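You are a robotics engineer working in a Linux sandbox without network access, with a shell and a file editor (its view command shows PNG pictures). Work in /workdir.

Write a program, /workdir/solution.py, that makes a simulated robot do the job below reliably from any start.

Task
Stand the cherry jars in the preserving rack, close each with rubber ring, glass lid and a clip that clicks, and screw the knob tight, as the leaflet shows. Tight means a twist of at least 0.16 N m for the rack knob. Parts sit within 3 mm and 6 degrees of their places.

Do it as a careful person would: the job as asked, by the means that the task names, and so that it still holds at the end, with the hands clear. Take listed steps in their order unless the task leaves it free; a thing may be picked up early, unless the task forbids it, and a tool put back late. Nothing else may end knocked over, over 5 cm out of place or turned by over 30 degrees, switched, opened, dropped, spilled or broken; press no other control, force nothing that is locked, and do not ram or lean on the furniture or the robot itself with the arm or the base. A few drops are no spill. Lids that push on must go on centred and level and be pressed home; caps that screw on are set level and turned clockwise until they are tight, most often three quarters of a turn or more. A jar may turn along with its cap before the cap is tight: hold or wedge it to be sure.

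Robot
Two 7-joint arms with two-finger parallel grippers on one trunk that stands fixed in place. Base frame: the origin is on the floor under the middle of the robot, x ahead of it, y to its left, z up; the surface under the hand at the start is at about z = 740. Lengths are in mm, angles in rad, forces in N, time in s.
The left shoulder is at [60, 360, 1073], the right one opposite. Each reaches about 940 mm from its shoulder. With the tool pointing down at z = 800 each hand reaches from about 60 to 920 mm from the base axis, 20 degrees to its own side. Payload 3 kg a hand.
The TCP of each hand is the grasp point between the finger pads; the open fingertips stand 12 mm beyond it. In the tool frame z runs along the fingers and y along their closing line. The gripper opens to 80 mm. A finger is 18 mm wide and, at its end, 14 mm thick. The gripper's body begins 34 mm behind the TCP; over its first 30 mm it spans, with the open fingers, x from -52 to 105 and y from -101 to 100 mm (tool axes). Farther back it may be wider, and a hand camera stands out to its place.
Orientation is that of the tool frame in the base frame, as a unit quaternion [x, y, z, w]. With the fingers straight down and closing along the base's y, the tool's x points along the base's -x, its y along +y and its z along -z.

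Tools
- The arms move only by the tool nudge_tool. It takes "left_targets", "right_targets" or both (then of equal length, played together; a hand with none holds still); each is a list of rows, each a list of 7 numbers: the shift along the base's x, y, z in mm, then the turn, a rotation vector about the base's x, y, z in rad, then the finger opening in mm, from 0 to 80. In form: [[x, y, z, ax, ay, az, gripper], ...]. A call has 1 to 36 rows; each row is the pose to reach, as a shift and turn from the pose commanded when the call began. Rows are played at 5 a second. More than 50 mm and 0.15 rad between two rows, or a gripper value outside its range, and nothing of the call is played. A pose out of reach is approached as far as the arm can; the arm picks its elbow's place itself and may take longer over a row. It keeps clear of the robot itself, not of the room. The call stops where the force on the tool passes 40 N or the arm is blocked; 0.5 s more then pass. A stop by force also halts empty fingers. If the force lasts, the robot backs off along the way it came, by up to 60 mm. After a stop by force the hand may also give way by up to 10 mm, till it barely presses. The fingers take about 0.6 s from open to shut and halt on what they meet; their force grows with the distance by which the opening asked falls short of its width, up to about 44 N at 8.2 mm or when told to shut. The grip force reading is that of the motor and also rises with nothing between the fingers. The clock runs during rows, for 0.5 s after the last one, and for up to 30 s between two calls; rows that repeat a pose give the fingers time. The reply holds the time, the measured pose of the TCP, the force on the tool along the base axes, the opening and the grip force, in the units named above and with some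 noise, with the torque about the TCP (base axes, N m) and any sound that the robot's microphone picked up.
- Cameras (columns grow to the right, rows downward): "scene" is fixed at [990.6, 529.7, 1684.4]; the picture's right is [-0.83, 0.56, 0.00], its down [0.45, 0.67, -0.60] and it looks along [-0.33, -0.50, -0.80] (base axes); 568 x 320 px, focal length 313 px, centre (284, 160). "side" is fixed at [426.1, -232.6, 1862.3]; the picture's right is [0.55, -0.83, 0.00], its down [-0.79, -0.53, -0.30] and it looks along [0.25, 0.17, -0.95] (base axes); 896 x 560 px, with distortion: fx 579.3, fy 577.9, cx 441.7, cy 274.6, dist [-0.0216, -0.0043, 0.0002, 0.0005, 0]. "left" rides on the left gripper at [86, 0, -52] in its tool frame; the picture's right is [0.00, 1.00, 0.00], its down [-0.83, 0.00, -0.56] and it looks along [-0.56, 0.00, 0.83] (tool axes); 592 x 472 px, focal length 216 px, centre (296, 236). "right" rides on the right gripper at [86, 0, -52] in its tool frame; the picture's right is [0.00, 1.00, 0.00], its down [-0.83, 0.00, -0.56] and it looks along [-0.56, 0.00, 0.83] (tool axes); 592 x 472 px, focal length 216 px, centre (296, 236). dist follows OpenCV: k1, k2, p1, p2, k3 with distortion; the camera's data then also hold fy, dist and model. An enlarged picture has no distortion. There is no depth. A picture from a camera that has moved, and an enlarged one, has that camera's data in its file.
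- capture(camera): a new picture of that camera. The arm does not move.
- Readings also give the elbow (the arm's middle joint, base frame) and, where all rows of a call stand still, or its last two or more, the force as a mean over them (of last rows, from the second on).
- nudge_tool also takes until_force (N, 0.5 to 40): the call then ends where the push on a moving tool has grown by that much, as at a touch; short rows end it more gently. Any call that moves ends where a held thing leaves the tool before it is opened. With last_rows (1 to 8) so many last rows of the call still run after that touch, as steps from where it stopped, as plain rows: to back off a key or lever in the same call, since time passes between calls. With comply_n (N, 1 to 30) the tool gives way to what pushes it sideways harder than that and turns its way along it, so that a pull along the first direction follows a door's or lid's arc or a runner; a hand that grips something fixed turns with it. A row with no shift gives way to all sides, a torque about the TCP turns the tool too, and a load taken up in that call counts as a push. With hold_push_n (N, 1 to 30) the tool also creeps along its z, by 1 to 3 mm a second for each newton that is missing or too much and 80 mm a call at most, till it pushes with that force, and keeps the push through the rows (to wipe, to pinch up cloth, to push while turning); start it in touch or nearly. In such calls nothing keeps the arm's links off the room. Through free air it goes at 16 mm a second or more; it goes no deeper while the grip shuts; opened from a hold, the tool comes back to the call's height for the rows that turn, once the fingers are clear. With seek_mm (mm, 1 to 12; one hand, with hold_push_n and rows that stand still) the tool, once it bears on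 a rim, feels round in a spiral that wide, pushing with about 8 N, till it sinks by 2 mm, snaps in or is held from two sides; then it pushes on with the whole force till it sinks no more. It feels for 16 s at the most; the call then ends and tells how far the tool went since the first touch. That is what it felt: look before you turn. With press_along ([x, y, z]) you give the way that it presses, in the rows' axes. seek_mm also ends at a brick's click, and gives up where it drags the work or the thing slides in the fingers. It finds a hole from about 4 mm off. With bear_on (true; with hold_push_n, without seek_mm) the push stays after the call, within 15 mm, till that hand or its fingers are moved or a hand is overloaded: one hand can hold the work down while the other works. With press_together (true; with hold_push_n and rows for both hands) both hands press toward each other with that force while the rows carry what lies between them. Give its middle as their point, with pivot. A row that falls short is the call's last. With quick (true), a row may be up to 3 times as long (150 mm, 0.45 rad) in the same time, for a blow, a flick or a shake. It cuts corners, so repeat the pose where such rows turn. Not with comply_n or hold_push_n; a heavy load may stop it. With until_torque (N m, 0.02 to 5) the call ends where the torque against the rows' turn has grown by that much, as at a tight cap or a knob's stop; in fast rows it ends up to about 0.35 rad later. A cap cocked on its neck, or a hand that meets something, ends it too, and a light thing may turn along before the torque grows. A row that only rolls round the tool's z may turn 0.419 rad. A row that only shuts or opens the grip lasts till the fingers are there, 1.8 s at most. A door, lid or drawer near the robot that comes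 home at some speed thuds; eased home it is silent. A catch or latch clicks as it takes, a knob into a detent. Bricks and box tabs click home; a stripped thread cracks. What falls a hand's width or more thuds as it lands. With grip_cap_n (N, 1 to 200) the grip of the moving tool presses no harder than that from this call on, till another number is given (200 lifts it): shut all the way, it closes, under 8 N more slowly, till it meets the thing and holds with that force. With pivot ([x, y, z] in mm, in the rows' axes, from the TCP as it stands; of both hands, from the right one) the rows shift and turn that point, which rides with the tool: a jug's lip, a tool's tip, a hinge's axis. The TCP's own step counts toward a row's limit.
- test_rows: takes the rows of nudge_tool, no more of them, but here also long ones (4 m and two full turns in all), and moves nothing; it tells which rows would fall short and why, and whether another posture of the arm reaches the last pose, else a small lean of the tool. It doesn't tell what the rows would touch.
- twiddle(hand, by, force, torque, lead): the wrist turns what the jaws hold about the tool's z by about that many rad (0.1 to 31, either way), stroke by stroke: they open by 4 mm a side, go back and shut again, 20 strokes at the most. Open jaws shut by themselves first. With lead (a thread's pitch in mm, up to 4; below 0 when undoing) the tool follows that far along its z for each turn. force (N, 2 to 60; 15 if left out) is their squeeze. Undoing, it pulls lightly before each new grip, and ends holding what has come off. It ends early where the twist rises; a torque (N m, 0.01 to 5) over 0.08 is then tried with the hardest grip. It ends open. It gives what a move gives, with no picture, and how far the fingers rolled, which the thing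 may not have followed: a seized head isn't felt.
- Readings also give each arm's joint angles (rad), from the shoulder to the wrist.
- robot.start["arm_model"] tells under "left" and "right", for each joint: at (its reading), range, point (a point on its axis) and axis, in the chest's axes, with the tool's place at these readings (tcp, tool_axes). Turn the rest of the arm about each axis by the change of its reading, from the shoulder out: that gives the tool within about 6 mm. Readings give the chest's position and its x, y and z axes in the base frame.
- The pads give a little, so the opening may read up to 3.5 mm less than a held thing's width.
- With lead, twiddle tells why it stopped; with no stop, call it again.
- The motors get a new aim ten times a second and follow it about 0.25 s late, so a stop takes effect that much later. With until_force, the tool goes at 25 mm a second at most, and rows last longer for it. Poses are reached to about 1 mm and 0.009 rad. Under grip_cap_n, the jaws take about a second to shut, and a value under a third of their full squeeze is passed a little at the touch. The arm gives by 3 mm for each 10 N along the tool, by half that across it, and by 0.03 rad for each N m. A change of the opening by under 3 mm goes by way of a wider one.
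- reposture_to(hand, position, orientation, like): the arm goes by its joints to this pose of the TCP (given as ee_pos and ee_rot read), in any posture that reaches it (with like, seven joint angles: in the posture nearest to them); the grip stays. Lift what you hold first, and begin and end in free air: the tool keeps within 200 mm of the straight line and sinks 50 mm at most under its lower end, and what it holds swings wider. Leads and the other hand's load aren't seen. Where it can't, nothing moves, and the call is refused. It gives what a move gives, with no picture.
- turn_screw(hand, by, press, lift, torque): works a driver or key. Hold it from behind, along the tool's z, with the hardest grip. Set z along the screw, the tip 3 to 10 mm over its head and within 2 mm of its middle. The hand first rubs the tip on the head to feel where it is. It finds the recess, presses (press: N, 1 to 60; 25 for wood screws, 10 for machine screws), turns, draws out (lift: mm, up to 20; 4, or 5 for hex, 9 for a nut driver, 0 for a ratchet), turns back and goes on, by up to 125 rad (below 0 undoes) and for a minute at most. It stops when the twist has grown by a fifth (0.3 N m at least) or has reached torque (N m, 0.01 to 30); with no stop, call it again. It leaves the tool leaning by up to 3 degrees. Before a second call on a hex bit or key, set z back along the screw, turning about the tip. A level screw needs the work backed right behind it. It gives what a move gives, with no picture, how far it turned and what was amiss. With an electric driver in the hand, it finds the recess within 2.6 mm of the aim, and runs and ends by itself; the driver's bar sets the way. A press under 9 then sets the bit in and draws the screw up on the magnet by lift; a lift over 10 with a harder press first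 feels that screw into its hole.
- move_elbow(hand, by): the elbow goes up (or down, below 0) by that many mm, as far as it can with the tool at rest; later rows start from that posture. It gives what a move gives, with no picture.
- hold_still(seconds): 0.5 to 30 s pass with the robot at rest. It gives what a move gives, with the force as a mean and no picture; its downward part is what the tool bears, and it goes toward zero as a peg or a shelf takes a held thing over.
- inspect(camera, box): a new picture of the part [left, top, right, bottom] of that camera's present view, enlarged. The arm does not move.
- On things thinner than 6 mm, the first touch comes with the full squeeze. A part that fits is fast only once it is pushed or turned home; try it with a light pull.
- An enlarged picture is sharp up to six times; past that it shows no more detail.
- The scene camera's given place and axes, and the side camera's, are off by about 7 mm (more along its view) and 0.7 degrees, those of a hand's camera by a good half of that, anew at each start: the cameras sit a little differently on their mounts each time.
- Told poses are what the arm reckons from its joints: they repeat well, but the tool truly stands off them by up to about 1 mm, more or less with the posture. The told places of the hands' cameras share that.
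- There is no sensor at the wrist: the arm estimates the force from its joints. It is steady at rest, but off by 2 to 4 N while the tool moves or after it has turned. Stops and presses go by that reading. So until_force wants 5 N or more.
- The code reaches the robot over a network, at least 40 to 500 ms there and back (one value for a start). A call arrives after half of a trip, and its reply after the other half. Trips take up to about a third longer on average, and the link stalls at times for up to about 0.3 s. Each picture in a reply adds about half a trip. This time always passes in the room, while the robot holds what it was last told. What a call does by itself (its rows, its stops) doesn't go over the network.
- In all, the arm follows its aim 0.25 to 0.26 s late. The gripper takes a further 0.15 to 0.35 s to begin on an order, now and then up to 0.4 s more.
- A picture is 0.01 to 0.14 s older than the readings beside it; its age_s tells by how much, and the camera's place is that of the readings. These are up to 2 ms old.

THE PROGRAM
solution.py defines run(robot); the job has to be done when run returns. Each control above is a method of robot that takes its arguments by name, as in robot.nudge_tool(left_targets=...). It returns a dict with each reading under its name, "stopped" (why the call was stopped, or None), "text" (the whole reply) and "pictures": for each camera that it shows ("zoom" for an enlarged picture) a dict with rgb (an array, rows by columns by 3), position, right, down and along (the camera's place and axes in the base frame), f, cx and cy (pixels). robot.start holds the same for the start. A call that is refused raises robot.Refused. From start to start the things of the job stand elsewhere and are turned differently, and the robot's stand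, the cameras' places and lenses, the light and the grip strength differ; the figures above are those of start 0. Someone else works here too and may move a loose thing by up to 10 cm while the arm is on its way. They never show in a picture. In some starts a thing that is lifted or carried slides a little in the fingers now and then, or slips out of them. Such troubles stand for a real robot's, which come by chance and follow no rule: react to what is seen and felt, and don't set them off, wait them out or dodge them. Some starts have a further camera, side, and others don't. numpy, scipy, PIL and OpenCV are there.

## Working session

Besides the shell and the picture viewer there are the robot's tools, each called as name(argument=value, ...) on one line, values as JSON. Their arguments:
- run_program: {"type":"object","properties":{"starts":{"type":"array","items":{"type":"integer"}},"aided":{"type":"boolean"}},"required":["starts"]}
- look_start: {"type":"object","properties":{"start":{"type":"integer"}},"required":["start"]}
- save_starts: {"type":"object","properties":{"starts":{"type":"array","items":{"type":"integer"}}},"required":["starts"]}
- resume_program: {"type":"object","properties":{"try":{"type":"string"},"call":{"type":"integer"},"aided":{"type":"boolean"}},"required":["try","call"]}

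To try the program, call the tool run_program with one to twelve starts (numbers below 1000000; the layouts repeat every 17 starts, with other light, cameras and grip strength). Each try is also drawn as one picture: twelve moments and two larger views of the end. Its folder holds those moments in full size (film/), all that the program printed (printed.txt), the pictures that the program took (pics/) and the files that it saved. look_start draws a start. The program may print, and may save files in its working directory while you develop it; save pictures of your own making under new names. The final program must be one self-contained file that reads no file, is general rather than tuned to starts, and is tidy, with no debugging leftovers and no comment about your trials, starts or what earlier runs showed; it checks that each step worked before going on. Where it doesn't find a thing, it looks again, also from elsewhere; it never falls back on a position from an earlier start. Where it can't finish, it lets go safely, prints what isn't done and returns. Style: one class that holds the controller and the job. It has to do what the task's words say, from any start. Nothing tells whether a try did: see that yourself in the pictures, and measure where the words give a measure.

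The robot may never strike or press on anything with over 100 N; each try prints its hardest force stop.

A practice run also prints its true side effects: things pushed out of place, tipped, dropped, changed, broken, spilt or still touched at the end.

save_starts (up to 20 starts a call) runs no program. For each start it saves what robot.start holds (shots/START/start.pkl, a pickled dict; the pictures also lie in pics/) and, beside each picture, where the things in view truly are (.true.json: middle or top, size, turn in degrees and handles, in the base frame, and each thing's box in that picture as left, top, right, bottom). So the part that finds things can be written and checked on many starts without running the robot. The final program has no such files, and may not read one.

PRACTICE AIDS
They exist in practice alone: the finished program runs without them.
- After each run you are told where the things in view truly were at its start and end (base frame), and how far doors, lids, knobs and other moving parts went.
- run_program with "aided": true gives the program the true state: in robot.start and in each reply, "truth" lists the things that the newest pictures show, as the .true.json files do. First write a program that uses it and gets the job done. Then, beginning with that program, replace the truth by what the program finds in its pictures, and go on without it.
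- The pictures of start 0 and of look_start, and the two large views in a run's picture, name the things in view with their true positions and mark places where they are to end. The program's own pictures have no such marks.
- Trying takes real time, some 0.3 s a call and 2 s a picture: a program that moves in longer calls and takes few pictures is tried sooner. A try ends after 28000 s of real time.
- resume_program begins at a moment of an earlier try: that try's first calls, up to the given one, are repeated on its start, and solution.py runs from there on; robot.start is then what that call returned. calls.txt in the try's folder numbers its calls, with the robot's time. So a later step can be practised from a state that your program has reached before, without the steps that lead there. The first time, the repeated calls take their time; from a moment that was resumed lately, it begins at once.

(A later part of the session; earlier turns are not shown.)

View /workdir/runs/018_start69/film.png

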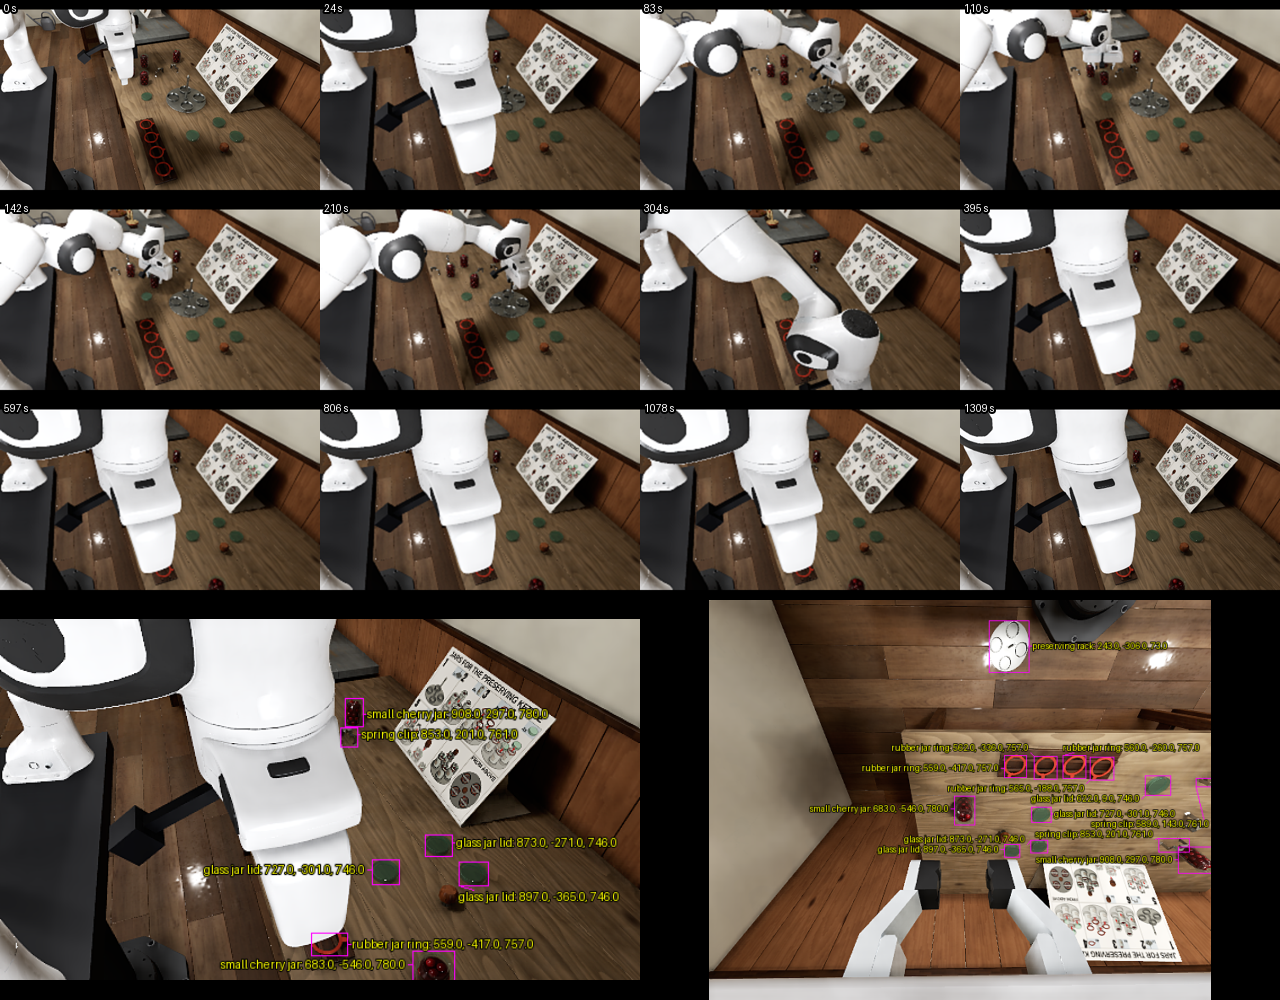

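```bash
cd /workdir; sed -n 74,90p runs/018_start69/calls.txt | cut -c1-400; ls runs/018_start69/pics | head -60; cat dev/s2.py; cat dev/rec.py
```

```text
74 203.2 s inspect
75 206.2 s nudge_tool
76 207.4 s nudge_tool
77 210.3 s nudge_tool
78 212.0 s nudge_tool
79 215.1 s nudge_tool
80 217.5 s nudge_tool
81 218.8 s nudge_tool
82 220.0 s nudge_tool
83 223.3 s nudge_tool
84 223.5 s capture
85 225.8 s nudge_tool
86 226.0 s capture
87 228.3 s nudge_tool
88 228.5 s capture
89 232.0 s nudge_tool
90 234.0 s nudge_tool
000_left.json
000_left.png
000_right.json
000_right.png
000_scene.json
000_scene.png
000_side.json
000_side.png
009_zoom.json
009_zoom.png
011_zoom.json
011_zoom.png
012_right.json
012_right.png
015_right.json
015_right.png
017_right.json
017_right.png
022_zoom.json
022_zoom.png
025_zoom.json
025_zoom.png
026_left.json
026_left.png
028_left.json
028_left.png
031_left.json
031_left.png
037_zoom.json
037_zoom.png
053_zoom.json
053_zoom.png
069_zoom.json
069_zoom.png
076_right.json
076_right.png
079_right.json
079_right.png
081_right.json
081_right.png
085_left.json
085_left.png
087_left.json
087_left.png
089_left.json
089_left.png
094_zoom.json
094_zoom.png
106_right.json
106_right.png
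108_right.json
108_right.png
110_right.json
110_right.png
113_left.json
113_left.png
116_left.json
116_left.png
118_left.json
118_left.png
from rec import *; from mont import mont; import sys
ims=[]; cache={}
for a in sys.argv[2:]:
    run,n=a.split(':'); n=int(n)
    if run not in cache: cache={run:load(run.replace('/','_start'))}
    L,F=cache[run]
    v=view(L[n]); f=[f for f in F if f['n']==[n]]
    im=draw(v,getattr(core,f[0]['outline']),f[0]['found']) if f and hasattr(core,f[0]['outline']) else draw(v,lambda e,v:np.zeros((1,6)),np.eye(4))
    cv2.putText(im,run,(3,36),0,0.6,(0,255,255),2); ims.append(im)
mont(ims,'m.png',int(sys.argv[1]),min(592,1500//int(sys.argv[1])))
# loads a run's record
import pickle, numpy as np, cv2
import core
from core import *
np.set_printoptions(suppress=True, precision=2, linewidth=220)
def load(run):
    R=pickle.load(open(f'/workdir/runs/{run}/rec.pkl','rb'))
    return {r['n']:r for r in R if r['what']=='look'},[r for r in R if r['what']=='fit']
def view(r,gripper=True):
    rgb=cv2.imdecode(np.frombuffer(r['png'],np.uint8),1)
    v=Record(rgb=rgb,f=r['f'],centre=r['centre'],tool=r['tool'],camera=r['camera'],opening=r['opening'],clear=np.zeros(rgb.shape[:2],np.float32),n=r['n'])
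    v.clear[4:-4,4:-4]=1; develop(v,r['wood'])
    if gripper: hide_gripper(v)
    return v
def draw(v,outline,P,im=None,col=(0,255,0),scale=1):
    if im is None:
        im=cv2.resize(v.rgb[...,::-1].copy(),None,fx=scale,fy=scale,interpolation=cv2.INTER_CUBIC)
        cv2.putText(im,str(v.n),(3,16),0,0.6,(0,255,255),2)
    e=outline(moved(inv(P),v.camera[:3,3]),v); px=project(v,e[:,:3],P)
    ok=sample(v.clear,px[None])[0]>0.99
    for p in px[ok]: cv2.circle(im,tuple(int(x) for x in np.round((p+0.5)*scale-0.5)),1,col,-1)
    return im
fm=lambda m: f"{m[:3, 3].round(1)} y{np.degrees(yaw_of(m)):.1f} t{np.degrees(tilt_of(m)):.1f}"
```

```bash
cd /workdir/dev; python3 s2.py 2 018/69:74 018/69:84 018/69:86 018/69:88
```

```text
(no output)
```

View /workdir/dev/m.png

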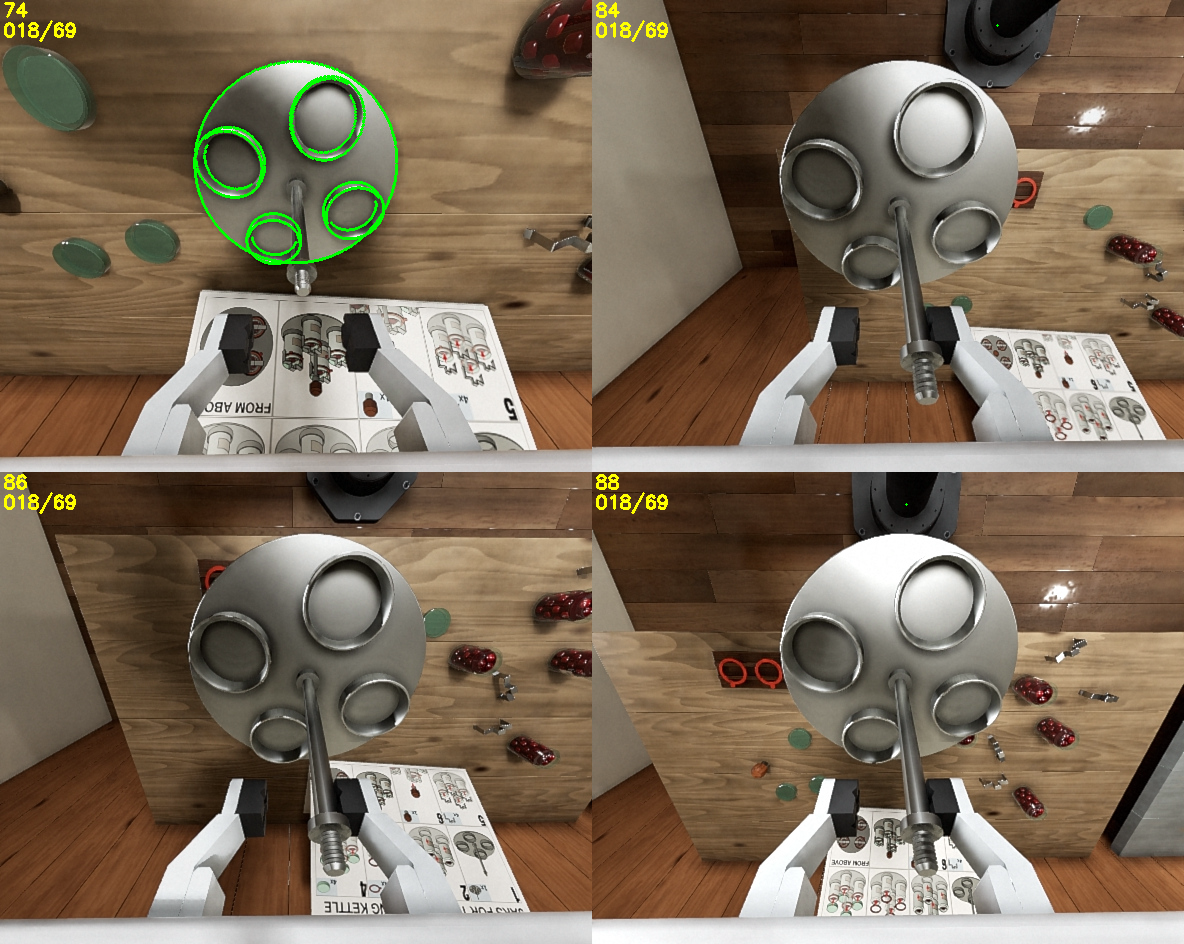

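```bash
cd /workdir; grep -H SETBACK runs/018_*/log.txt | cut -c1-190; cat > dev/ex.sh <<'E'
#!/bin/bash
# ex.sh run/start a b
awk -v a=$2 -v b=$3 '{if($2=="nudge"||$2=="twidd")n=$1; if(n>=a&&n<=b)print}' /workdir/runs/${1/\//_start}/log.txt | grep -v "fit survey" | cut -c1-${4:-170}
E
chmod +x dev/ex.sh; dev/ex.sh 018/51 98 128
```

```text
runs/018_start16/log.txt:SETBACK 442 the left hand did not get to its goal: stopped in row 1 (left hand): the held thing left the tool; the commanded pose is now the measured one
runs/018_start45/log.txt:SETBACK 100 the jar is not where it was seen
runs/018_start5/log.txt:SETBACK 76 the lying clip is not where it was seen
runs/018_start51/log.txt:SETBACK 107 the fingers met something on their way round the lying jar
runs/018_start51/log.txt:SETBACK 343 the right hand did not get clear: stopped in row 7 (right hand): the held thing left the tool; the commanded pose is now the measured one
runs/018_start56/log.txt:SETBACK 28 the jar is not where it was seen
runs/018_start60/log.txt:SETBACK 83 the jar is not where it was seen
runs/018_start69/log.txt:SETBACK 48 the right hand did not get to its goal: stopped in row 2 (right hand): the force on the tool changed by as much as was asked; the commanded pose now lies 
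runs/018_start69/log.txt:SETBACK 79 the right hand did not get to its goal: stopped in row 4 (right hand): the force on the tool passed its limit at 40 N (the readings are from after the sto
runs/018_start69/log.txt:SETBACK 117 the jar does not go onto its seat
runs/018_start69/log.txt:SETBACK 140 no lying clip is where a hand can take it
runs/018_start69/log.txt:SETBACK 154 no lying clip is where a hand can take it
runs/018_start69/log.txt:SETBACK 167 no lying clip is where a hand can take it
runs/018_start69/log.txt:SETBACK 180 no lying clip is where a hand can take it
runs/018_start69/log.txt:SETBACK 193 no lying clip is where a hand can take it
runs/018_start69/log.txt:SETBACK 207 no lying clip is where a hand can take it
runs/018_start69/log.txt:SETBACK 225 the rack is not where it was seen
runs/018_start69/log.txt:SETBACK 239 no lying clip is where a hand can take it
runs/018_start69/log.txt:SETBACK 273 the jar does not go onto its seat
runs/018_start69/log.txt:SETBACK 333 the jar does not go onto its seat
runs/018_start69/log.txt:SETBACK 393 the jar does not go onto its seat
runs/018_start69/log.txt:SETBACK 438 the jar does not go onto its seat
    98 nudge 232.0 l [537.7, 75.9, 926.7] F [1.9, 2.8, 3.8] w 69.9 0.1 J0.2 
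    99 nudge 236.0 l [537.5, 75.6, 847.2] F [-0.9, 1.5, -2.2] w 69.9 0.0 J0.2 
  fit pick jar_outline [100] q0.32 [537.1  75.8 740.1] y0.0 t0.0 d [-0.14 -0.12  0.06] [-0. -0.  0.]
  fit pick recognise lying jar q0.37 [543.1  53.5 740. ] y-104.8 t0.0
  fit pick lying jar [100] q0.38 [543.1  53.7 740. ] y-105.0 t0.0 d [-0.12 -0.03 -0.02] [ 0.   -0.   -0.12]
stand_up lying jar [543.1  53.7 740. ] y-105.0 t0.0
fetch lying jar
pick left lying jar [543.1  53.7 740. ] y-105.0 t0.0 [539.8  41.5 771.8] y-105.0 t25.8
    101 nudge 249.8 l [537.5, 76.2, 927.0] F [-0.8, 1.2, -2.5] w 69.9 0.0 J0.2 
    102 nudge 253.4 l [540.2, 41.3, 929.7] F [1.2, 0.7, -0.9] w 69.9 0.2 J0.2 
    103 nudge 258.5 l [539.2, 41.9, 821.5] F [1.2, -0.4, -2.9] w 69.9 0.1 J0.2 
  fit pick lying jar [104] q0.33 [543.1  53.8 740.4] y-105.0 t0.0 d [-0.16 -0.04  0.39] [-0.  0. -0.]
  fit pick recognise lying jar q0.36 [543.5  32.5 740. ] y-109.1 t0.0
  fit pick lying jar [104] q0.36 [543.5  32.5 740.1] y-109.1 t0.0 d [ 0.01 -0.02  0.06] [-0.   -0.    0.01]
take lying jar [543.5  32.5 740.1] y-109.1 t0.0 [539.4  20.6 771.9] y-109.1 t25.8
    105 nudge 273.7 l [539.6, 20.9, 821.8] F [2.1, -0.9, -3.2] w 69.9 0.1 J0.2 
    106 nudge 274.7 l [539.5, 20.7, 812.0] F [0.5, -2.8, -0.8] w 69.9 0.0 J0.3 
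    107 nudge 276.6 l [539.4, 19.8, 796.1] F [0.1, 1.1, -2.3] w 69.9 0.1 J0.3 stopped in row 6 (left hand): the force on the tool changed by as much as was asked; the com
SETBACK 107 the fingers met something on their way round the lying jar
free_hand
    108 nudge 278.4 l [539.3, 20.5, 929.9] F [0.7, 3.5, -1.0] w 69.9 0.0 J0.2 
survey 1
    109 nudge 282.6 l [506.2, 460.6, 1149.4] F [-1.4, -0.2, -1.6] w 69.9 0.1 J0.1 
    111 nudge 285.0 l [646.7, 259.7, 1149.8] F [-2.1, 3.1, -0.2] w 69.9 0.1 J0.1 
    113 nudge 287.2 l [487.3, 70.1, 1150.6] F [-1.1, 1.7, -1.8] w 69.9 0.1 J0.1 
    115 nudge 290.6 l [450.3, 561.1, 1149.2] F [-1.7, 0.4, -2.6] w 69.9 0.0 J0.3 
    116 nudge 292.3 r [506.8, -398.7, 1149.2] F [-0.6, 1.8, -0.1] w 69.9 0.0 J0.3 
    118 nudge 294.7 r [646.8, -199.6, 1150.1] F [-1.8, 0.9, 0.9] w 69.9 0.1 J0.3 
    120 nudge 297.1 r [486.7, -9.0, 1149.5] F [-0.1, 2.2, -0.6] w 69.9 0.0 J0.3 
  table [836.   -0.7 740. ] y-0.0 t0.0 leaflet [960.   6. 740.] y6.0 t0.0 rack [698.3  10.1 740. ] y-1.5 t0.0
   jar [534.1   5.7 740. ] y0.0 t0.0
   ring [ 535.6 -445.5  756. ] y-23.0 t0.0 [ 539.9 -370.7  756. ] y1.0 t0.0 [ 544.3 -295.8  756. ] y9.0 t0.0 [ 548.8 -221.   756. ] y-11.0 t0.0
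   lid [ 846.8 -318.7  740. ] y-0.0 t0.0 [ 883.4 -149.4  740. ] y-0.0 t0.0 [ 688.  -304.9  740. ] y0.0 t0.0 [ 665.8 -481.6  740. ] y0.0 t0.0
   clip [729.2 277.8 740. ] y100.5 t0.0 [576.2 312.9 740. ] y67.6 t0.0 [529.4 -57.4 740. ] y132.2 t0.0 [712.9 188.3 740. ] y10.3 t0.0
   knob [ 595.7 -140.3  740. ] y-0.0 t0.0
pick right jar [534.1   5.7 740. ] y0.0 t0.0 [534.1   5.7 794.5] y40.0 t0.0
    122 nudge 329.5 r [534.5, 5.1, 926.5] F [-1.8, 1.9, 2.6] w 69.9 0.1 J0.3 
    123 nudge 333.5 r [534.5, 5.6, 847.2] F [-1.8, -1.2, -1.3] w 69.9 0.1 J0.4 
  fit pick jar_outline [124] q0.50 [530.2   6.6 739.8] y0.0 t0.0 d [-3.94  0.91 -0.2 ] [-0.  0.  0.]
take jar [530.2   6.6 739.8] y0.0 t0.0 [530.2   6.6 794.3] y40.0 t0.0
    125 nudge 335.9 r [530.3, 6.5, 847.1] F [-1.6, -2.0, -1.8] w 69.9 0.0 J0.4 
    126 nudge 336.9 r [530.4, 6.5, 837.0] F [-1.8, -1.3, -0.9] w 69.9 0.0 J0.4 
    127 nudge 339.8 r [530.0, 6.9, 794.1] F [2.3, 0.8, -1.3] w 69.9 0.1 J0.4 
    128 nudge 341.2 r [530.1, 6.6, 794.2] F [2.3, 0.7, -1.2] w 51.8 26.6 J0.4 
put_on jar 2
```

```bash
cd /workdir; python3 - <<'E'
import glob,re
for f in sorted(glob.glob('runs/01[2-8]_*/log.txt')):
    qs=[];out=[]
    for l in open(f):
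        m=re.match(r'\s*fit survey rack_outline .* q([\d.]+)',l)
        if m: qs.append(float(m[1]))
        if l.startswith('   jar') and qs: out.append((max(qs),4-l.count('['))); qs=[]
    if len(out)>1: print(f.split('/')[1],out[:5])
    else: print(out[0][0] if out else '',end=' ')
E
```

```text
012_start34 [(0.66, 0), (0.57, 0), (0.62, 4)]
012_start35 [(0.65, 0), (0.6, 4)]
012_start36 [(0.65, 0), (0.61, 4)]
012_start37 [(0.57, 0), (0.57, 0)]
012_start38 [(0.63, 0), (0.54, 4)]
012_start39 [(0.67, 0), (0.61, 4), (0.63, 4), (0.62, 4)]
012_start40 [(0.63, 0), (0.58, 4), (0.52, 4), (0.54, 4), (0.53, 4)]
0.69 012_start42 [(0.61, 0), (0.56, 4), (0.56, 4), (0.51, 4), (0.54, 4)]
012_start43 [(0.62, 0), (0.6, 3), (0.61, 3)]
012_start44 [(0.64, 0), (0.59, 4)]
012_start46 [(0.67, 0), (0.56, 4), (0.57, 4), (0.51, 4), (0.57, 4)]
 014_start45 [(0.65, 0), (0.64, 4)]
0.68 0.65 0.63 014_start50 [(0.69, 0), (0.6, 4), (0.61, 4), (0.62, 4), (0.61, 4)]
014_start51 [(0.63, 0), (0.58, 4), (0.66, 4)]
014_start52 [(0.63, 0), (0.58, 4)]
014_start55 [(0.68, 0), (0.57, 4)]
014_start57 [(0.64, 0), (0.6, 4), (0.59, 4)]
014_start59 [(0.71, 0), (0.65, 3)]
014_start60 [(0.6, 0), (0.61, 0), (0.55, 4), (0.55, 4), (0.55, 4)]
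014_start63 [(0.67, 0), (0.57, 4)]
017_start16 [(0.59, 0), (0.6, 1), (0.54, 0), (0.61, 0), (0.6, 0)]
017_start3 [(0.65, 0), (0.65, 1), (0.65, 1), (0.65, 0)]
0.62 018_start16 [(0.6, 0), (0.6, 0), (0.51, 4)]
018_start45 [(0.67, 0), (0.65, 3)]
018_start5 [(0.63, 0), (0.63, 0), (0.61, 0)]
018_start51 [(0.63, 0), (0.59, 3), (0.63, 4)]
0.62 0.65 018_start56 [(0.53, 0), (0.55, 0)]
0.65 018_start60 [(0.6, 0), (0.59, 2)]
0.63 0.64 018_start69 [(0.65, 0), (0.64, 0), (0.29, 0), (0.26, 0), (0.28, 0)]
```

```bash
cd /workdir/dev; python3 s2.py 2 018/51:100 018/51:104 018/5:76 018/45:100; ./ex.sh 018/5 68 80
```

```text
    68 nudge 156.2 l [486.5, 70.5, 1150.2] F [0.9, -1.1, 1.7] w 40.0 0.0 J-0.0 
  table [636.6  -1.  740. ] y0.0 t0.0 leaflet [768. -12. 740.] y2.0 t0.0 rack [521.2   2.5 740. ] y7.5 t0.0
   jar [589.8 284.9 740. ] y-0.0 t0.0 [491.7 416.2 740. ] y-0.0 t0.0 [426.2 233.2 740. ] y-0.0 t0.0 [337.4 312.6 740. ] y0.0 t0.0
   ring [ 358.9 -395.9  756. ] y-19.0 t0.0 [ 365.4 -321.4  756. ] y-3.0 t0.0 [ 372.1 -246.7  756. ] y1.0 t0.0 [ 378.7 -172.   756. ] y-11.0 t0.0
   lid [ 483.7 -173.   740. ] y0.0 t0.0 [ 628.2 -245.2  740. ] y0.0 t0.0 [ 568.  -339.1  740. ] y-0.0 t0.0 [700.8  54.7 740. ] y-0.0 t0.0
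   clip [392.3 406.2 740. ] y63.4 t0.0 [611.2 190.1 740. ] y103.6 t0.0 [454.8 322.1 740. ] y42.1 t0.0
   knob [ 427.1 -532.6  740. ] y0.0 t0.0
   lying clip [640.6 370.9 740. ] y-70.4 t0.0
stand_up lying clip [640.6 370.9 740. ] y-70.4 t0.0
fetch lying clip
pick left lying clip [640.6 370.9 740. ] y-70.4 t0.0 [648.1 350.  755. ] y-70.4 t17.2
    70 nudge 190.6 l [648.3, 350.6, 929.1] F [-0.5, -1.0, 0.8] w 28.1 0.0 J-0.2 
    71 nudge 197.6 l [648.2, 349.9, 779.7] F [-0.7, 0.5, -0.1] w 28.1 0.1 J-0.2 
  fit pick lying clip [72] q0.50 [641.3 367.4 736.8] y-70.4 t0.0 d [ 3.56 -0.58 -3.21] [-0. -0.  0.]
  fit pick recognise lying clip q0.49 [639.6 371.9 740. ] y-67.3 t0.0
  fit pick lying clip [72] q0.52 [639.8 371.5 739.7] y-67.4 t0.0 d [ 0.5  -0.01 -0.28] [ 0.    0.   -0.13]
stand_up lying clip [639.8 371.5 739.7] y-67.4 t0.0
fetch lying clip
pick left lying clip [639.8 371.5 739.7] y-67.4 t0.0 [648.2 351.3 754.9] y-67.4 t20.6
    73 nudge 207.4 l [648.3, 349.8, 929.5] F [0.5, 1.2, -0.9] w 28.1 0.0 J-0.2 
    74 nudge 208.6 l [647.9, 351.2, 929.1] F [-0.7, 1.4, -0.7] w 28.1 0.2 J-0.2 
    75 nudge 215.6 l [648.1, 351.1, 779.6] F [0.5, -0.4, 0.8] w 28.1 0.0 J-0.3 
  fit pick lying clip [76] q0.20 [639.6 371.6 739.5] y-67.4 t0.0 d [-0.14 -0.11 -0.18] [ 0. -0. -0.]
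  fit pick recognise lying clip q0.30 [618.9 375.6 740. ] y30.1 t0.0
  fit pick lying clip [76] q0.31 [618.8 375.6 740. ] y30.1 t0.0 d [-0.06 -0.02 -0.03] [-0.    0.   -0.09]
SETBACK 76 the lying clip is not where it was seen
free_hand
    77 nudge 223.8 l [647.8, 351.1, 929.3] F [0.2, -0.8, 0.4] w 28.1 0.0 J-0.2 
survey 2
    78 nudge 227.7 l [543.8, 385.6, 1150.3] F [2.6, -0.9, 3.4] w 28.1 0.1 J-0.1 
    80 nudge 230.6 l [684.3, 185.0, 1149.2] F [2.5, -1.7, 1.6] w 28.1 0.0 J0.0 
```

View /workdir/dev/m.png

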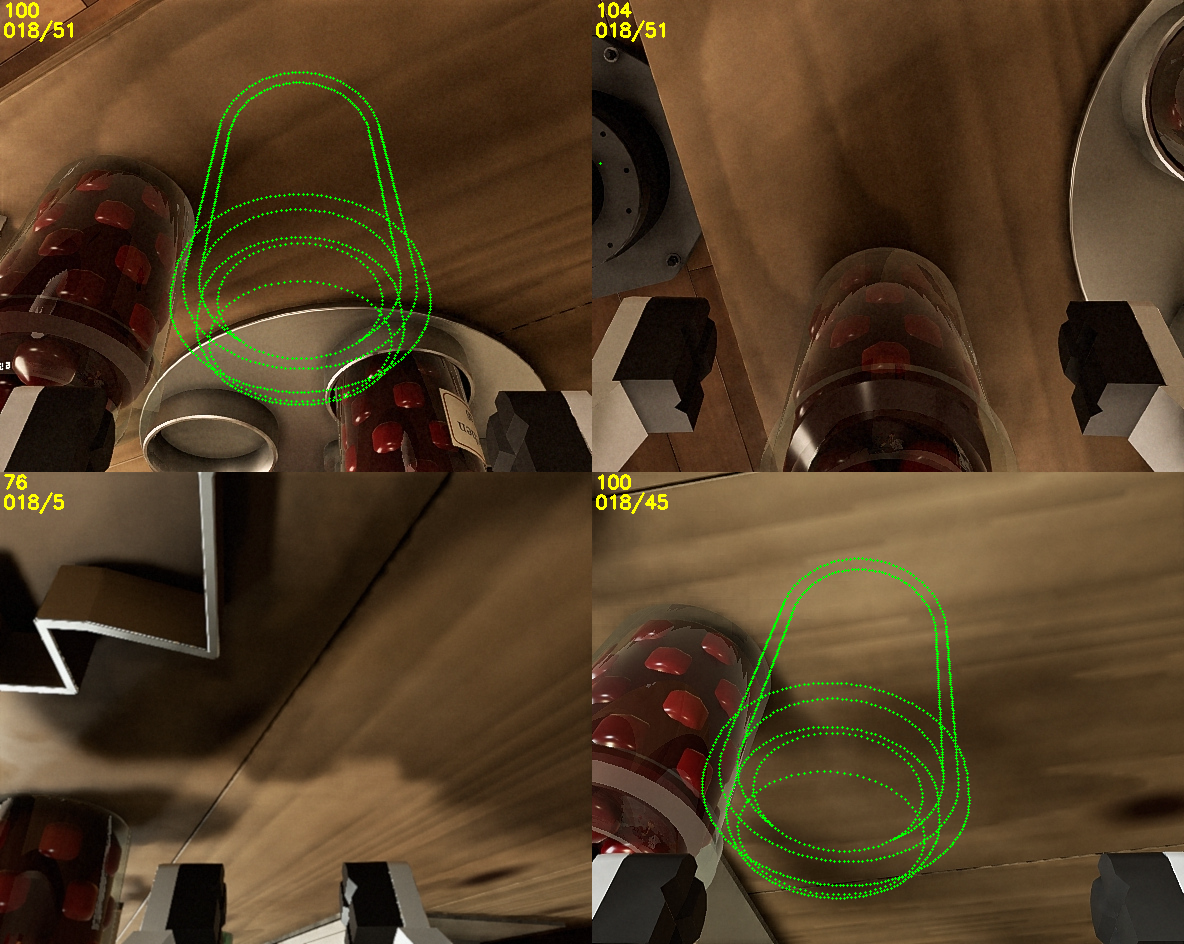

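```bash
cd /workdir; python3 - <<'E'
import glob,re,collections,numpy as np
D=collections.defaultdict(list)
for f in sorted(glob.glob('runs/01[2-8]_*/log.txt')):
    L=open(f).read().split('\n')
    for i,l in enumerate(L):
        m=re.match(r'\s*fit (pick|measure_load|find_seat|find_fitted) (\w+_outline|lying \w+) \[(\d+)\] q([\d.]+)',l)
        if m and '69' not in f: D[m[1],m[2]].append((float(m[4]),f.split('/')[1].replace('_start','/')+':'+m[3]))
for k,v in sorted(D.items()):
    v.sort(); q=np.array([a for a,_ in v])
    print(k,len(v),np.percentile(q,[5,50,95]).round(2),' '.join(f'{a:.2f}@{b}' for a,b in v[:9 if k[0]=='pick' else 4]))
E
grep -h "recognise" runs/01[5-8]*/log.txt | cut -c1-80
```

```text
('find_fitted', 'jar_outline') 140 [0.5  0.56 0.61] 0.47@014/55:100 0.48@012/39:62 0.48@014/55:62 0.49@012/44:101
('find_fitted', 'knob_outline') 30 [0.57 0.6  0.65] 0.53@012/43:435 0.57@012/44:402 0.57@014/49:371 0.57@014/55:372
('find_fitted', 'lid_outline') 133 [0.76 0.83 0.87] 0.62@014/45:316 0.69@018/58:277 0.71@018/61:202 0.73@018/16:293
('find_fitted', 'ring_outline') 148 [0.76 0.83 0.87] 0.37@012/46:182 0.40@012/46:180 0.40@012/46:184 0.43@012/41:204
('find_seat', 'jar_outline') 166 [0.51 0.56 0.59] 0.48@012/46:114 0.50@012/37:197 0.50@012/42:238 0.50@012/44:174
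('find_seat', 'lid_outline') 147 [0.69 0.77 0.86] 0.63@018/61:340 0.66@012/37:328 0.66@014/51:524 0.66@014/55:346
('find_seat', 'rack_outline') 146 [0.5  0.57 0.62] 0.48@012/37:74 0.48@018/61:57 0.49@012/38:56 0.49@018/53:74
('find_seat', 'ring_outline') 136 [0.76 0.84 0.88] 0.41@012/40:236 0.42@012/41:274 0.42@012/41:277 0.43@012/41:280
('find_seat', 'stud_outline') 30 [0.48 0.63 0.68] 0.47@012/34:444 0.48@012/37:367 0.48@012/38:396 0.48@012/43:427
('measure_load', 'clip_outline') 172 [0.52 0.59 0.65] 0.42@012/35:419 0.43@018/62:296 0.46@018/58:341 0.50@014/48:37
('measure_load', 'jar_outline') 160 [0.47 0.52 0.58] 0.44@012/35:124 0.46@012/43:151 0.47@012/37:73 0.47@012/38:55
('measure_load', 'knob_outline') 35 [0.63 0.67 0.71] 0.62@018/56:362 0.63@018/16:487 0.63@018/60:388 0.64@012/43:426
('measure_load', 'lid_outline') 150 [0.78 0.82 0.86] 0.74@018/51:370 0.76@014/52:316 0.77@012/34:338 0.77@012/38:306
('measure_load', 'lying clip') 2 [0.49 0.53 0.58] 0.49@018/5:102 0.58@018/16:80
('measure_load', 'lying jar') 2 [0.38 0.38 0.38] 0.38@017/3:129 0.38@017/3:152
('measure_load', 'ring_outline') 213 [0.34 0.77 0.87] 0.31@012/34:151 0.33@012/35:201 0.33@012/35:208 0.33@012/39:114
('pick', 'clip_outline') 166 [0.46 0.63 0.68] 0.13@012/40:413 0.15@012/40:306 0.25@014/50:465 0.28@014/50:371 0.30@014/50:429 0.32@014/50:521 0.33@014/50:448 0.34@014/50:565 0.44@018/5:405
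('pick', 'jar_outline') 162 [0.49 0.55 0.61] 0.19@018/56:28 0.20@012/34:43 0.20@012/37:28 0.22@018/45:100 0.24@018/60:83 0.32@018/51:100 0.48@014/55:66 0.48@014/57:87 0.49@014/55:47
('pick', 'knob_outline') 39 [0.56 0.61 0.63] 0.54@012/36:385 0.55@012/38:387 0.56@012/37:353 0.56@012/44:385 0.56@014/49:354 0.56@018/56:354 0.58@012/37:358 0.58@012/43:418 0.58@018/53:347
('pick', 'lid_outline') 165 [0.38 0.82 0.87] 0.19@014/60:29 0.20@014/63:184 0.37@012/42:324 0.37@012/42:342 0.37@012/42:504 0.38@012/42:267 0.38@012/42:360 0.38@012/42:378 0.38@012/42:396
('pick', 'lying clip') 24 [0.32 0.54 0.57] 0.20@018/5:76 0.31@018/5:76 0.41@017/16:163 0.49@017/16:206 0.49@017/3:201 0.50@018/5:72 0.52@018/5:72 0.52@018/5:94 0.53@017/16:206
('pick', 'lying jar') 20 [0.24 0.4  0.46] 0.23@018/56:28 0.24@018/45:100 0.26@017/3:97 0.28@018/60:83 0.30@017/3:116 0.33@018/51:104 0.34@017/3:138 0.35@017/3:97 0.36@018/51:104
('pick', 'rack_outline') 2 [0.66 0.66 0.67] 0.66@014/52:29 0.67@012/35:29
('pick', 'ring_outline') 173 [0.75 0.82 0.88] 0.50@012/42:229 0.71@012/42:208 0.72@012/46:145 0.73@012/46:105 0.73@018/51:144 0.74@014/51:104 0.74@018/56:123 0.74@018/61:147 0.75@012/46:125
  fit survey recognise lying jar q0.41 [533.7  37.9 740. ] y135.1 t0.0
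  fit survey recognise lying jar q0.48 [706.8 177.1 740. ] y-102.7 t0.0
  fit survey recognise lying jar q0.56 [677.  346.7 740. ] y0.8 t0.0
  fit survey recognise lying jar q0.48 [817.4  46.5 740. ] y-38.8 t0.0
  fit survey recognise lying jar q0.49 [666.2 346.6 740. ] y-172.9 t0.0
  fit survey recognise lying clip q0.43 [525.9 312.6 740. ] y11.2 t0.0
  fit survey recognise lying clip q0.49 [773.8 145.8 740. ] y55.0 t0.0
  fit survey recognise lying clip q0.48 [874.5 176.3 740. ] y-15.3 t0.0
  fit survey recognise lying clip q0.45 [ 557.6 -455.9  740. ] y-24.8 t0.0
  fit survey recognise lying clip q0.33 [561.1 -27.1 740. ] y86.6 t0.0
  fit survey recognise lying clip q0.43 [ 542.  -305.3  740. ] y-98.9 t0.0
  fit survey recognise lying clip q0.36 [985.9 218.4 740. ] y-94.0 t0.0
  fit survey recognise lying clip q0.41 [ 533.9 -376.2  740. ] y-104.7 t0.0
  fit survey recognise lying clip q0.38 [ 521.5 -456.5  740. ] y-162.7 t0.0
  fit survey recognise lying knob q0.52 [ 769.6 -444.7  740. ] y121.6 t0.0
  fit survey recognise lying knob q0.38 [1087.1  214.2  740. ] y-28.3 t0.0
  fit survey recognise lying knob q0.43 [1088.4  566.4  740. ] y-158.0 t0.0
  fit survey recognise lying knob q0.33 [1101.7 -323.4  740. ] y62.9 t0.0
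  fit survey recognise lying knob q0.32 [1109.6 -448.7  740. ] y117.8 t0.0
  fit survey recognise lying knob q0.37 [1104.2  314.6  740. ] y149.3 t0.0
  fit pick recognise lying jar q0.42 [683.4 345.1 740. ] y-1.9 t0.0
  fit survey recognise lying jar q0.47 [714.4 169.5 740. ] y-159.0 t0.0
  fit survey recognise lying jar q0.46 [671.4 354.8 740. ] y106.9 t0.0
  fit survey recognise lying jar q0.43 [518.4  65.9 740. ] y-107.4 t0.0
  fit survey recognise lying jar q0.47 [846.8  29.5 740. ] y162.0 t0.0
  fit survey recognise lying clip q0.47 [781.6 175.3 740. ] y-74.9 t0.0
  fit survey recognise lying clip q0.42 [554.3 314.8 740. ] y-103.6 t0.0
  fit survey recognise lying clip q0.51 [877.2 180.1 740. ] y-14.4 t0.0
  fit survey recognise lying clip q0.43 [ 548.5 -475.7  740. ] y76.5 t0.0
  fit survey recognise lying clip q0.36 [1075.   548.1  740. ] y99.8 t0.0
  fit survey recognise lying clip q0.66 [548.6 206.9 740. ] y-0.9 t0.0
  fit survey recognise lying clip q0.42 [ 539.2 -318.6  740. ] y-104.0 t0.0
  fit survey recognise lying clip q0.41 [ 528.6 -454.6  740. ] y74.3 t0.0
  fit survey recognise lying clip q0.39 [1048.9  198.7  740. ] y-85.6 t0.0
  fit survey recognise lying knob q0.52 [ 768.9 -443.9  740. ] y120.5 t0.0
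  fit survey recognise lying knob q0.37 [1069.1  197.7  740. ] y153.9 t0.0
  fit survey recognise lying knob q0.35 [1069.3 -312.   740. ] y68.3 t0.0
  fit survey recognise lying knob q0.36 [1000.8  199.7  740. ] y29.3 t0.0
  fit survey recognise lying knob q0.37 [1079.2  547.7  740. ] y18.2 t0.0
  fit survey recognise lying knob q0.39 [1008.9 -314.   740. ] y85.5 t0.0
  fit pick recognise lying clip q0.52 [551.2 205.8 740. ] y-0.6 t0.0
  fit survey recognise lying jar q0.44 [675.7 380.  740. ] y-134.7 t0.0
  fit survey recognise lying jar q0.39 [527.2  47.7 740. ] y157.6 t0.0
  fit survey recognise lying jar q0.47 [702.4 177.2 740. ] y-103.1 t0.0
  fit survey recognise lying jar q0.45 [815.7  48.1 740. ] y-42.9 t0.0
  fit survey recognise lying clip q0.41 [546.4 291.5 740. ] y-172.0 t0.0
  fit survey recognise lying clip q0.42 [1068.5  186.8  740. ] y64.3 t0.0
  fit survey recognise lying clip q0.47 [803.7 161.  740. ] y-107.7 t0.0
  fit survey recognise lying clip q0.50 [874.3 175.2 740. ] y-15.9 t0.0
  fit survey recognise lying clip q0.41 [ 552.9 -498.6  740. ] y15.4 t0.0
  fit survey recognise lying clip q0.39 [1094.3  349.9  740. ] y-112.3 t0.0
  fit survey recognise lying clip q0.50 [1048.8  179.3  740. ] y85.6 t0.0
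  fit survey recognise lying clip q0.57 [549.9 206.3 740. ] y-4.5 t0.0
  fit survey recognise lying clip q0.41 [ 540.7 -306.   740. ] y75.5 t0.0
  fit survey recognise lying knob q0.51 [ 768.3 -444.2  740. ] y121.5 t0.0
  fit survey recognise lying knob q0.44 [1077.  209.  740.] y-89.0 t0.0
  fit survey recognise lying knob q0.39 [1094.7  557.   740. ] y-164.3 t0.0
  fit survey recognise lying knob q0.36 [1060.  -302.3  740. ] y31.8 t0.0
  fit survey recognise lying knob q0.50 [1100.3  346.8  740. ] y-87.8 t0.0
  fit survey recognise lying knob q0.43 [1016.2  196.1  740. ] y59.8 t0.0
  fit pick recognise lying clip q0.54 [551.  205.8 740. ] y0.0 t0.0
  fit survey recognise lying jar q0.48 [712.8 168.3 740. ] y-150.0 t0.0
  fit survey recognise lying jar q0.46 [652.4 371.5 740. ] y-8.7 t0.0
  fit survey recognise lying jar q0.42 [527.2  47.8 740. ] y155.6 t0.0
  fit survey recognise lying jar q0.46 [841.   46.4 740. ] y-141.5 t0.0
  fit survey recognise lying clip q0.54 [795.3 167.3 740. ] y-104.8 t0.0
  fit survey recognise lying clip q0.44 [524.4 307.5 740. ] y-19.1 t0.0
  fit survey recognise lying clip q0.54 [888.4 173.  740. ] y-32.3 t0.0
  fit survey recognise lying clip q0.44 [ 553.4 -493.   740. ] y9.0 t0.0
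  fit survey recognise lying clip q0.39 [1012.6  195.5  740. ] y-67.3 t0.0
  fit survey recognise lying clip q0.33 [560.3 -37.6 740. ] y-91.6 t0.0
  fit survey recognise lying clip q0.39 [ 524.7 -384.1  740. ] y-165.3 t0.0
  fit survey recognise lying clip q0.71 [549.3 206.5 740. ] y-1.0 t0.0
  fit survey recognise lying knob q0.51 [ 771.  -443.6  740. ] y126.2 t0.0
  fit survey recognise lying knob q0.43 [1066.3  200.8  740. ] y-117.9 t0.0
  fit survey recognise lying knob q0.33 [1066.6 -308.3  740. ] y-143.7 t0.0
  fit survey recognise lying knob q0.43 [1008.7  194.6  740. ] y-7.8 t0.0
  fit survey recognise lying knob q0.51 [901.7 225.4 740. ] y-72.5 t0.0
  fit survey recognise lying knob q0.34 [692.1  54.6 740. ] y176.5 t0.0
  fit pick recognise lying clip q0.51 [551.4 205.7 740. ] y-0.5 t0.0
  fit survey recognise lying jar q0.48 [711.  169.4 740. ] y-147.6 t0.0
  fit survey recognise lying jar q0.45 [658.  370.9 740. ] y47.2 t0.0
  fit survey recognise lying jar q0.39 [518.5  56.2 740. ] y-141.2 t0.0
  fit survey recognise lying jar q0.46 [816.6  47.4 740. ] y-38.2 t0.0
  fit survey recognise lying clip q0.50 [803.8 163.6 740. ] y-109.4 t0.0
  fit survey recognise lying clip q0.53 [883.7 171.6 740. ] y-28.4 t0.0
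  fit survey recognise lying clip q0.42 [544.2 304.6 740. ] y103.8 t0.0
  fit survey recognise lying clip q0.40 [1072.3  263.   740. ] y-165.2 t0.0
  fit survey recognise lying clip q0.43 [ 548.9 -475.7  740. ] y77.1 t0.0
  fit survey recognise lying clip q0.37 [1098.2  529.9  740. ] y90.8 t0.0
  fit survey recognise lying clip q0.68 [545.9 202.5 740. ] y0.6 t0.0
  fit survey recognise lying clip q0.37 [1059.8  215.8  740. ] y23.6 t0.0
  fit survey recognise lying clip q0.37 [1010.7  188.   740. ] y85.8 t0.0
  fit survey recognise lying knob q0.51 [ 759.7 -439.6  740. ] y39.3 t0.0
  fit survey recognise lying knob q0.46 [1075.7  195.9  740. ] y91.5 t0.0
  fit survey recognise lying knob q0.34 [1069.7 -309.1  740. ] y-31.5 t0.0
  fit survey recognise lying knob q0.37 [1073.3  280.8  740. ] y-149.3 t0.0
  fit survey recognise lying knob q0.37 [1091.3  518.5  740. ] y120.6 t0.0
  fit survey recognise lying knob q0.45 [1014.7  187.6  740. ] y-1.6 t0.0
  fit pick recognise lying clip q0.50 [551.3 205.3 740. ] y0.4 t0.0
  fit survey recognise lying jar q0.44 [409.3 518.8 740. ] y-85.7 t0.0
  fit survey recognise lying jar q0.45 [688.4 228.4 740. ] y-151.4 t0.0
  fit survey recognise lying jar q0.49 [723.2  25.7 740. ] y2.0 t0.0
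  fit survey recognise lying jar q0.53 [559.1 222.2 740. ] y-102.0 t0.0
  fit survey recognise lying clip q0.46 [462.1 188.9 740. ] y164.0 t0.0
  fit survey recognise lying clip q0.47 [ 973.8 -326.4  740. ] y86.7 t0.0
  fit survey recognise lying clip q0.49 [712.  397.6 740. ] y-109.0 t0.0
  fit survey recognise lying clip q0.38 [ 828.7 -580.8  740. ] y-94.2 t0.0
  fit survey recognise lying clip q0.72 [439.   21.1 740. ] y179.5 t0.0
  fit survey recognise lying clip q0.35 [968.6 414.1 740. ] y86.5 t0.0
  fit survey recognise lying clip q0.34 [992.9 554.6 740. ] y-74.0 t0.0
  fit survey recognise lying clip q0.35 [877.3 599.5 740. ] y82.7 t0.0
  fit survey recognise lying clip q0.37 [836.5 274.7 740. ] y90.5 t0.0
  fit survey recognise lying knob q0.54 [ 521.7 -161.4  740. ] y-179.3 t0.0
  fit survey recognise lying knob q0.46 [ 963.2 -341.6  740. ] y92.9 t0.0
  fit survey recognise lying knob q0.47 [851.6 288.7 740. ] y173.2 t0.0
  fit survey recognise lying knob q0.38 [ 979.7 -598.3  740. ] y0.3 t0.0
  fit survey recognise lying knob q0.31 [960.8 394.  740. ] y-126.9 t0.0
  fit survey recognise lying knob q0.31 [968.3 267.  740. ] y-7.3 t0.0
  fit pick recognise lying jar q0.35 [551.9 205.8 740. ] y-12.3 t0.0
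  fit survey recognise lying jar q0.44 [659.1 215.2 740. ] y18.4 t0.0
  fit survey recognise lying jar q0.44 [408.4 518.1 740. ] y-83.2 t0.0
  fit survey recognise lying jar q0.49 [753.   29.2 740. ] y-164.2 t0.0
  fit survey recognise lying jar q0.54 [546.3 229.1 740. ] y-104.3 t0.0
  fit survey recognise lying clip q0.42 [459.4 185.5 740. ] y-177.7 t0.0
  fit survey recognise lying clip q0.49 [707.6 397.7 740. ] y-119.1 t0.0
  fit survey recognise lying clip q0.42 [ 964.6 -330.1  740. ] y86.3 t0.0
  fit survey recognise lying clip q0.36 [993.9 186.7 740. ] y-179.0 t0.0
  fit survey recognise lying clip q0.35 [982.2 245.6 740. ] y86.0 t0.0
  fit survey recognise lying clip q0.75 [439.7  17.4 740. ] y178.9 t0.0
  fit survey recognise lying clip q0.39 [1009.3 -437.5  740. ] y-179.8 t0.0
  fit survey recognise lying clip q0.32 [1000.9  356.5  740. ] y117.7 t0.0
  fit survey recognise lying clip q0.39 [ 985.9 -610.1  740. ] y179.6 t0.0
  fit survey recognise lying knob q0.60 [ 522.7 -161.9  740. ] y-160.2 t0.0
  fit survey recognise lying knob q0.40 [ 948.9 -600.5  740. ] y147.8 t0.0
  fit survey recognise lying knob q0.40 [ 900.8 -610.   740. ] y-145.4 t0.0
  fit survey recognise lying knob q0.40 [ 853.1 -605.5  740. ] y-135.0 t0.0
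  fit survey recognise lying knob q0.37 [995.5 239.9 740. ] y-110.6 t0.0
  fit survey recognise lying knob q0.33 [983.3 579.6 740. ] y-118.4 t0.0
  fit pick recognise lying jar q0.36 [551.9 205.2 740. ] y-13.7 t0.0
  fit pick recognise lying jar q0.42 [552.5 207.7 740. ] y-13.3 t0.0
  fit pick recognise lying jar q0.45 [564.9 213.5 740. ] y-17.6 t0.0
  fit pick recognise lying jar q0.45 [563.4 215.8 740. ] y-18.7 t0.0
  fit pick recognise lying jar q0.47 [559.2 197.4 740. ] y-20.3 t0.0
  fit pick recognise lying clip q0.51 [440.2  19.8 740. ] y179.2 t0.0
  fit survey recognise lying jar q0.43 [407.1 517.7 740. ] y-71.5 t0.0
  fit survey recognise lying jar q0.45 [670.  222.7 740. ] y16.3 t0.0
  fit survey recognise lying jar q0.48 [565.6 212.4 740. ] y-129.7 t0.0
  fit survey recognise lying jar q0.46 [727.8  26.7 740. ] y-22.2 t0.0
  fit survey recognise lying clip q0.49 [ 963.  -324.1  740. ] y85.6 t0.0
  fit survey recognise lying clip q0.48 [458.7 188.3 740. ] y163.8 t0.0
  fit survey recognise lying clip q0.48 [703.3 387.7 740. ] y55.8 t0.0
  fit survey recognise lying clip q0.36 [992.7 173.7 740. ] y-62.0 t0.0
  fit survey recognise lying clip q0.72 [440.9  21.2 740. ] y-178.2 t0.0
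  fit survey recognise lying clip q0.42 [ 465.4 -355.2  740. ] y88.6 t0.0
  fit survey recognise lying clip q0.42 [ 434.5 -263.8  740. ] y19.1 t0.0
  fit survey recognise lying clip q0.32 [919.7 240.7 740. ] y86.4 t0.0
  fit survey recognise lying clip q0.43 [ 447.  -177.1  740. ] y-0.2 t0.0
  fit survey recognise lying knob q0.55 [ 520.3 -161.2  740. ] y-178.6 t0.0
  fit survey recognise lying knob q0.34 [983.6 583.5 740. ] y-94.2 t0.0
  fit survey recognise lying knob q0.39 [ 771.5 -602.9  740. ] y-26.8 t0.0
  fit survey recognise lying knob q0.47 [963.1 235.  740. ] y169.0 t0.0
  fit survey recognise lying knob q0.41 [ 971.9 -508.5  740. ] y-164.7 t0.0
  fit survey recognise lying knob q0.34 [991.6 437.5 740. ] y-176.0 t0.0
  fit pick recognise lying clip q0.50 [439.1  19.8 740. ] y-179.8 t0.0
  fit pick recognise lying clip q0.54 [585.  199.3 740. ] y-28.7 t0.0
  fit pick recognise lying clip q0.54 [534.5 206.6 740. ] y-60.3 t0.0
  fit pick recognise lying jar q0.24 [799. 132. 740.] y-114.4 t0.0
  fit pick recognise lying clip q0.49 [639.6 371.9 740. ] y-67.3 t0.0
  fit pick recognise lying clip q0.30 [618.9 375.6 740. ] y30.1 t0.0
  fit pick recognise lying clip q0.47 [583.8 400.9 740. ] y-72.8 t0.0
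  fit pick recognise lying clip q0.53 [607.5 420.9 740. ] y60.2 t0.0
  fit pick recognise lying jar q0.37 [543.1  53.5 740. ] y-104.8 t0.0
  fit pick recognise lying jar q0.36 [543.5  32.5 740. ] y-109.1 t0.0
  fit pick recognise lying jar q0.22 [506.6 406.7 740. ] y-87.9 t0.0
  fit pick recognise lying jar q0.27 [715.6 128.8 740. ] y-2.4 t0.0
```

```bash
cd /workdir; python3 - <<'E'
import glob,re
for f in sorted(glob.glob('runs/0*_*/log.txt')):
    L=open(f).read().split('\n'); kind=None
    for i,l in enumerate(L):
        if l.startswith('take '): kind=l.split('[')[0][5:]; at=l.split('[')[1].split(']')[0]; t0=None
        m=re.match(r'\s+(\d+) nudge ([\d.]+) \w \[(.*?)\].* w ([\d.]+) ([\d.]+)',l)
        if m and kind and t0 is None and float(m[5])>8: t0=float(m[2])
        if m and 'left the tool' in l: print(f.split('/')[1],m[1],kind,'from',at,'at',m[3],'after',t0 and round(float(m[2])-t0,1),'w',m[4])
E
cat dev/t_lying.py; ls runs | sed 's/_.*//' | uniq -c | tr '\n' ' '
```

```text
012_start40 329 clip  from 443.4 106.6 740.  at 443.5, 106.4, 959.8 after 2.6 w 0.0
012_start43 106 jar  from 871.1 133.5 740.  at 869.2, 134.2, 795.9 after 0.0 w 51.0
014_start50 351 clip  from 879.3 177.4 740.3 at 796.8, 212.4, 847.5 after 9.8 w 0.0
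014_start52 289 lid  from  897.1 -365.1  739.9 at 896.3, -364.4, 930.9 after 3.2 w 35.2
014_start55 284 clip  from 687.  246.2 740.4 at 648.6, -24.5, 959.4 after 5.5 w 0.0
014_start57 192 lid  from  470.  -601.2  739.  at 470.5, -601.5, 928.9 after 2.3 w 36.9
014_start57 216 lid  from  470.9 -595.6  738.8 at 469.9, -595.1, 916.8 after 2.0 w 22.1
018_start16 442 clip  from 792.9 188.7 740.5 at 792.5, 187.7, 959.4 after 2.7 w 0.0
018_start51 343 lid  from  882.6 -150.3  739.8 at 879.7, -150.9, 931.1 after 5.6 w 37.4


# ---- practice harness: topples a clip and the knob before the job begins
_run0 = Canner.run
def _harness(self):
    if min(norm(np.array(self.reading['left_ee_pos']) - p) for p in [[490.6, 246.7, 1079.8], [626.8, 148.7, 1003.9]]) < 1.5:
        self.clear_hands(); self.survey(0)
        for kind in ('clip', 'knob'):
            _, grasp, hand, place = min([(*w, h, p) for h in SIDES for p in self.loose[kind] for w in self.grasps(h, kind, p)[:1]], key=lambda w: w[0])
            if self.pick(hand, kind, place, grasp):
                self.release(); self.go(raised(self.tool(), 30)); self.grip(0); t = self.tool()
                self.go(t @ pose((30, 0, 0))); self.go(t @ pose((30, 0, 30 - (12 if kind == 'knob' else 2)))); self.go(self.tool() @ pose((-32, 0, 0)), 6); self.grip(40); self.rise()
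        s0 = self.survey; self.survey = lambda attempt: s0(attempt + 1)
    _run0(self)
Canner.run = _harness
      1 002       1 003       1 004       1 005       1 006       1 007       1 008      12 009       1 010       8 011      12 012       1 013      12 014       1 015       1 016       3 017      12 018 
```

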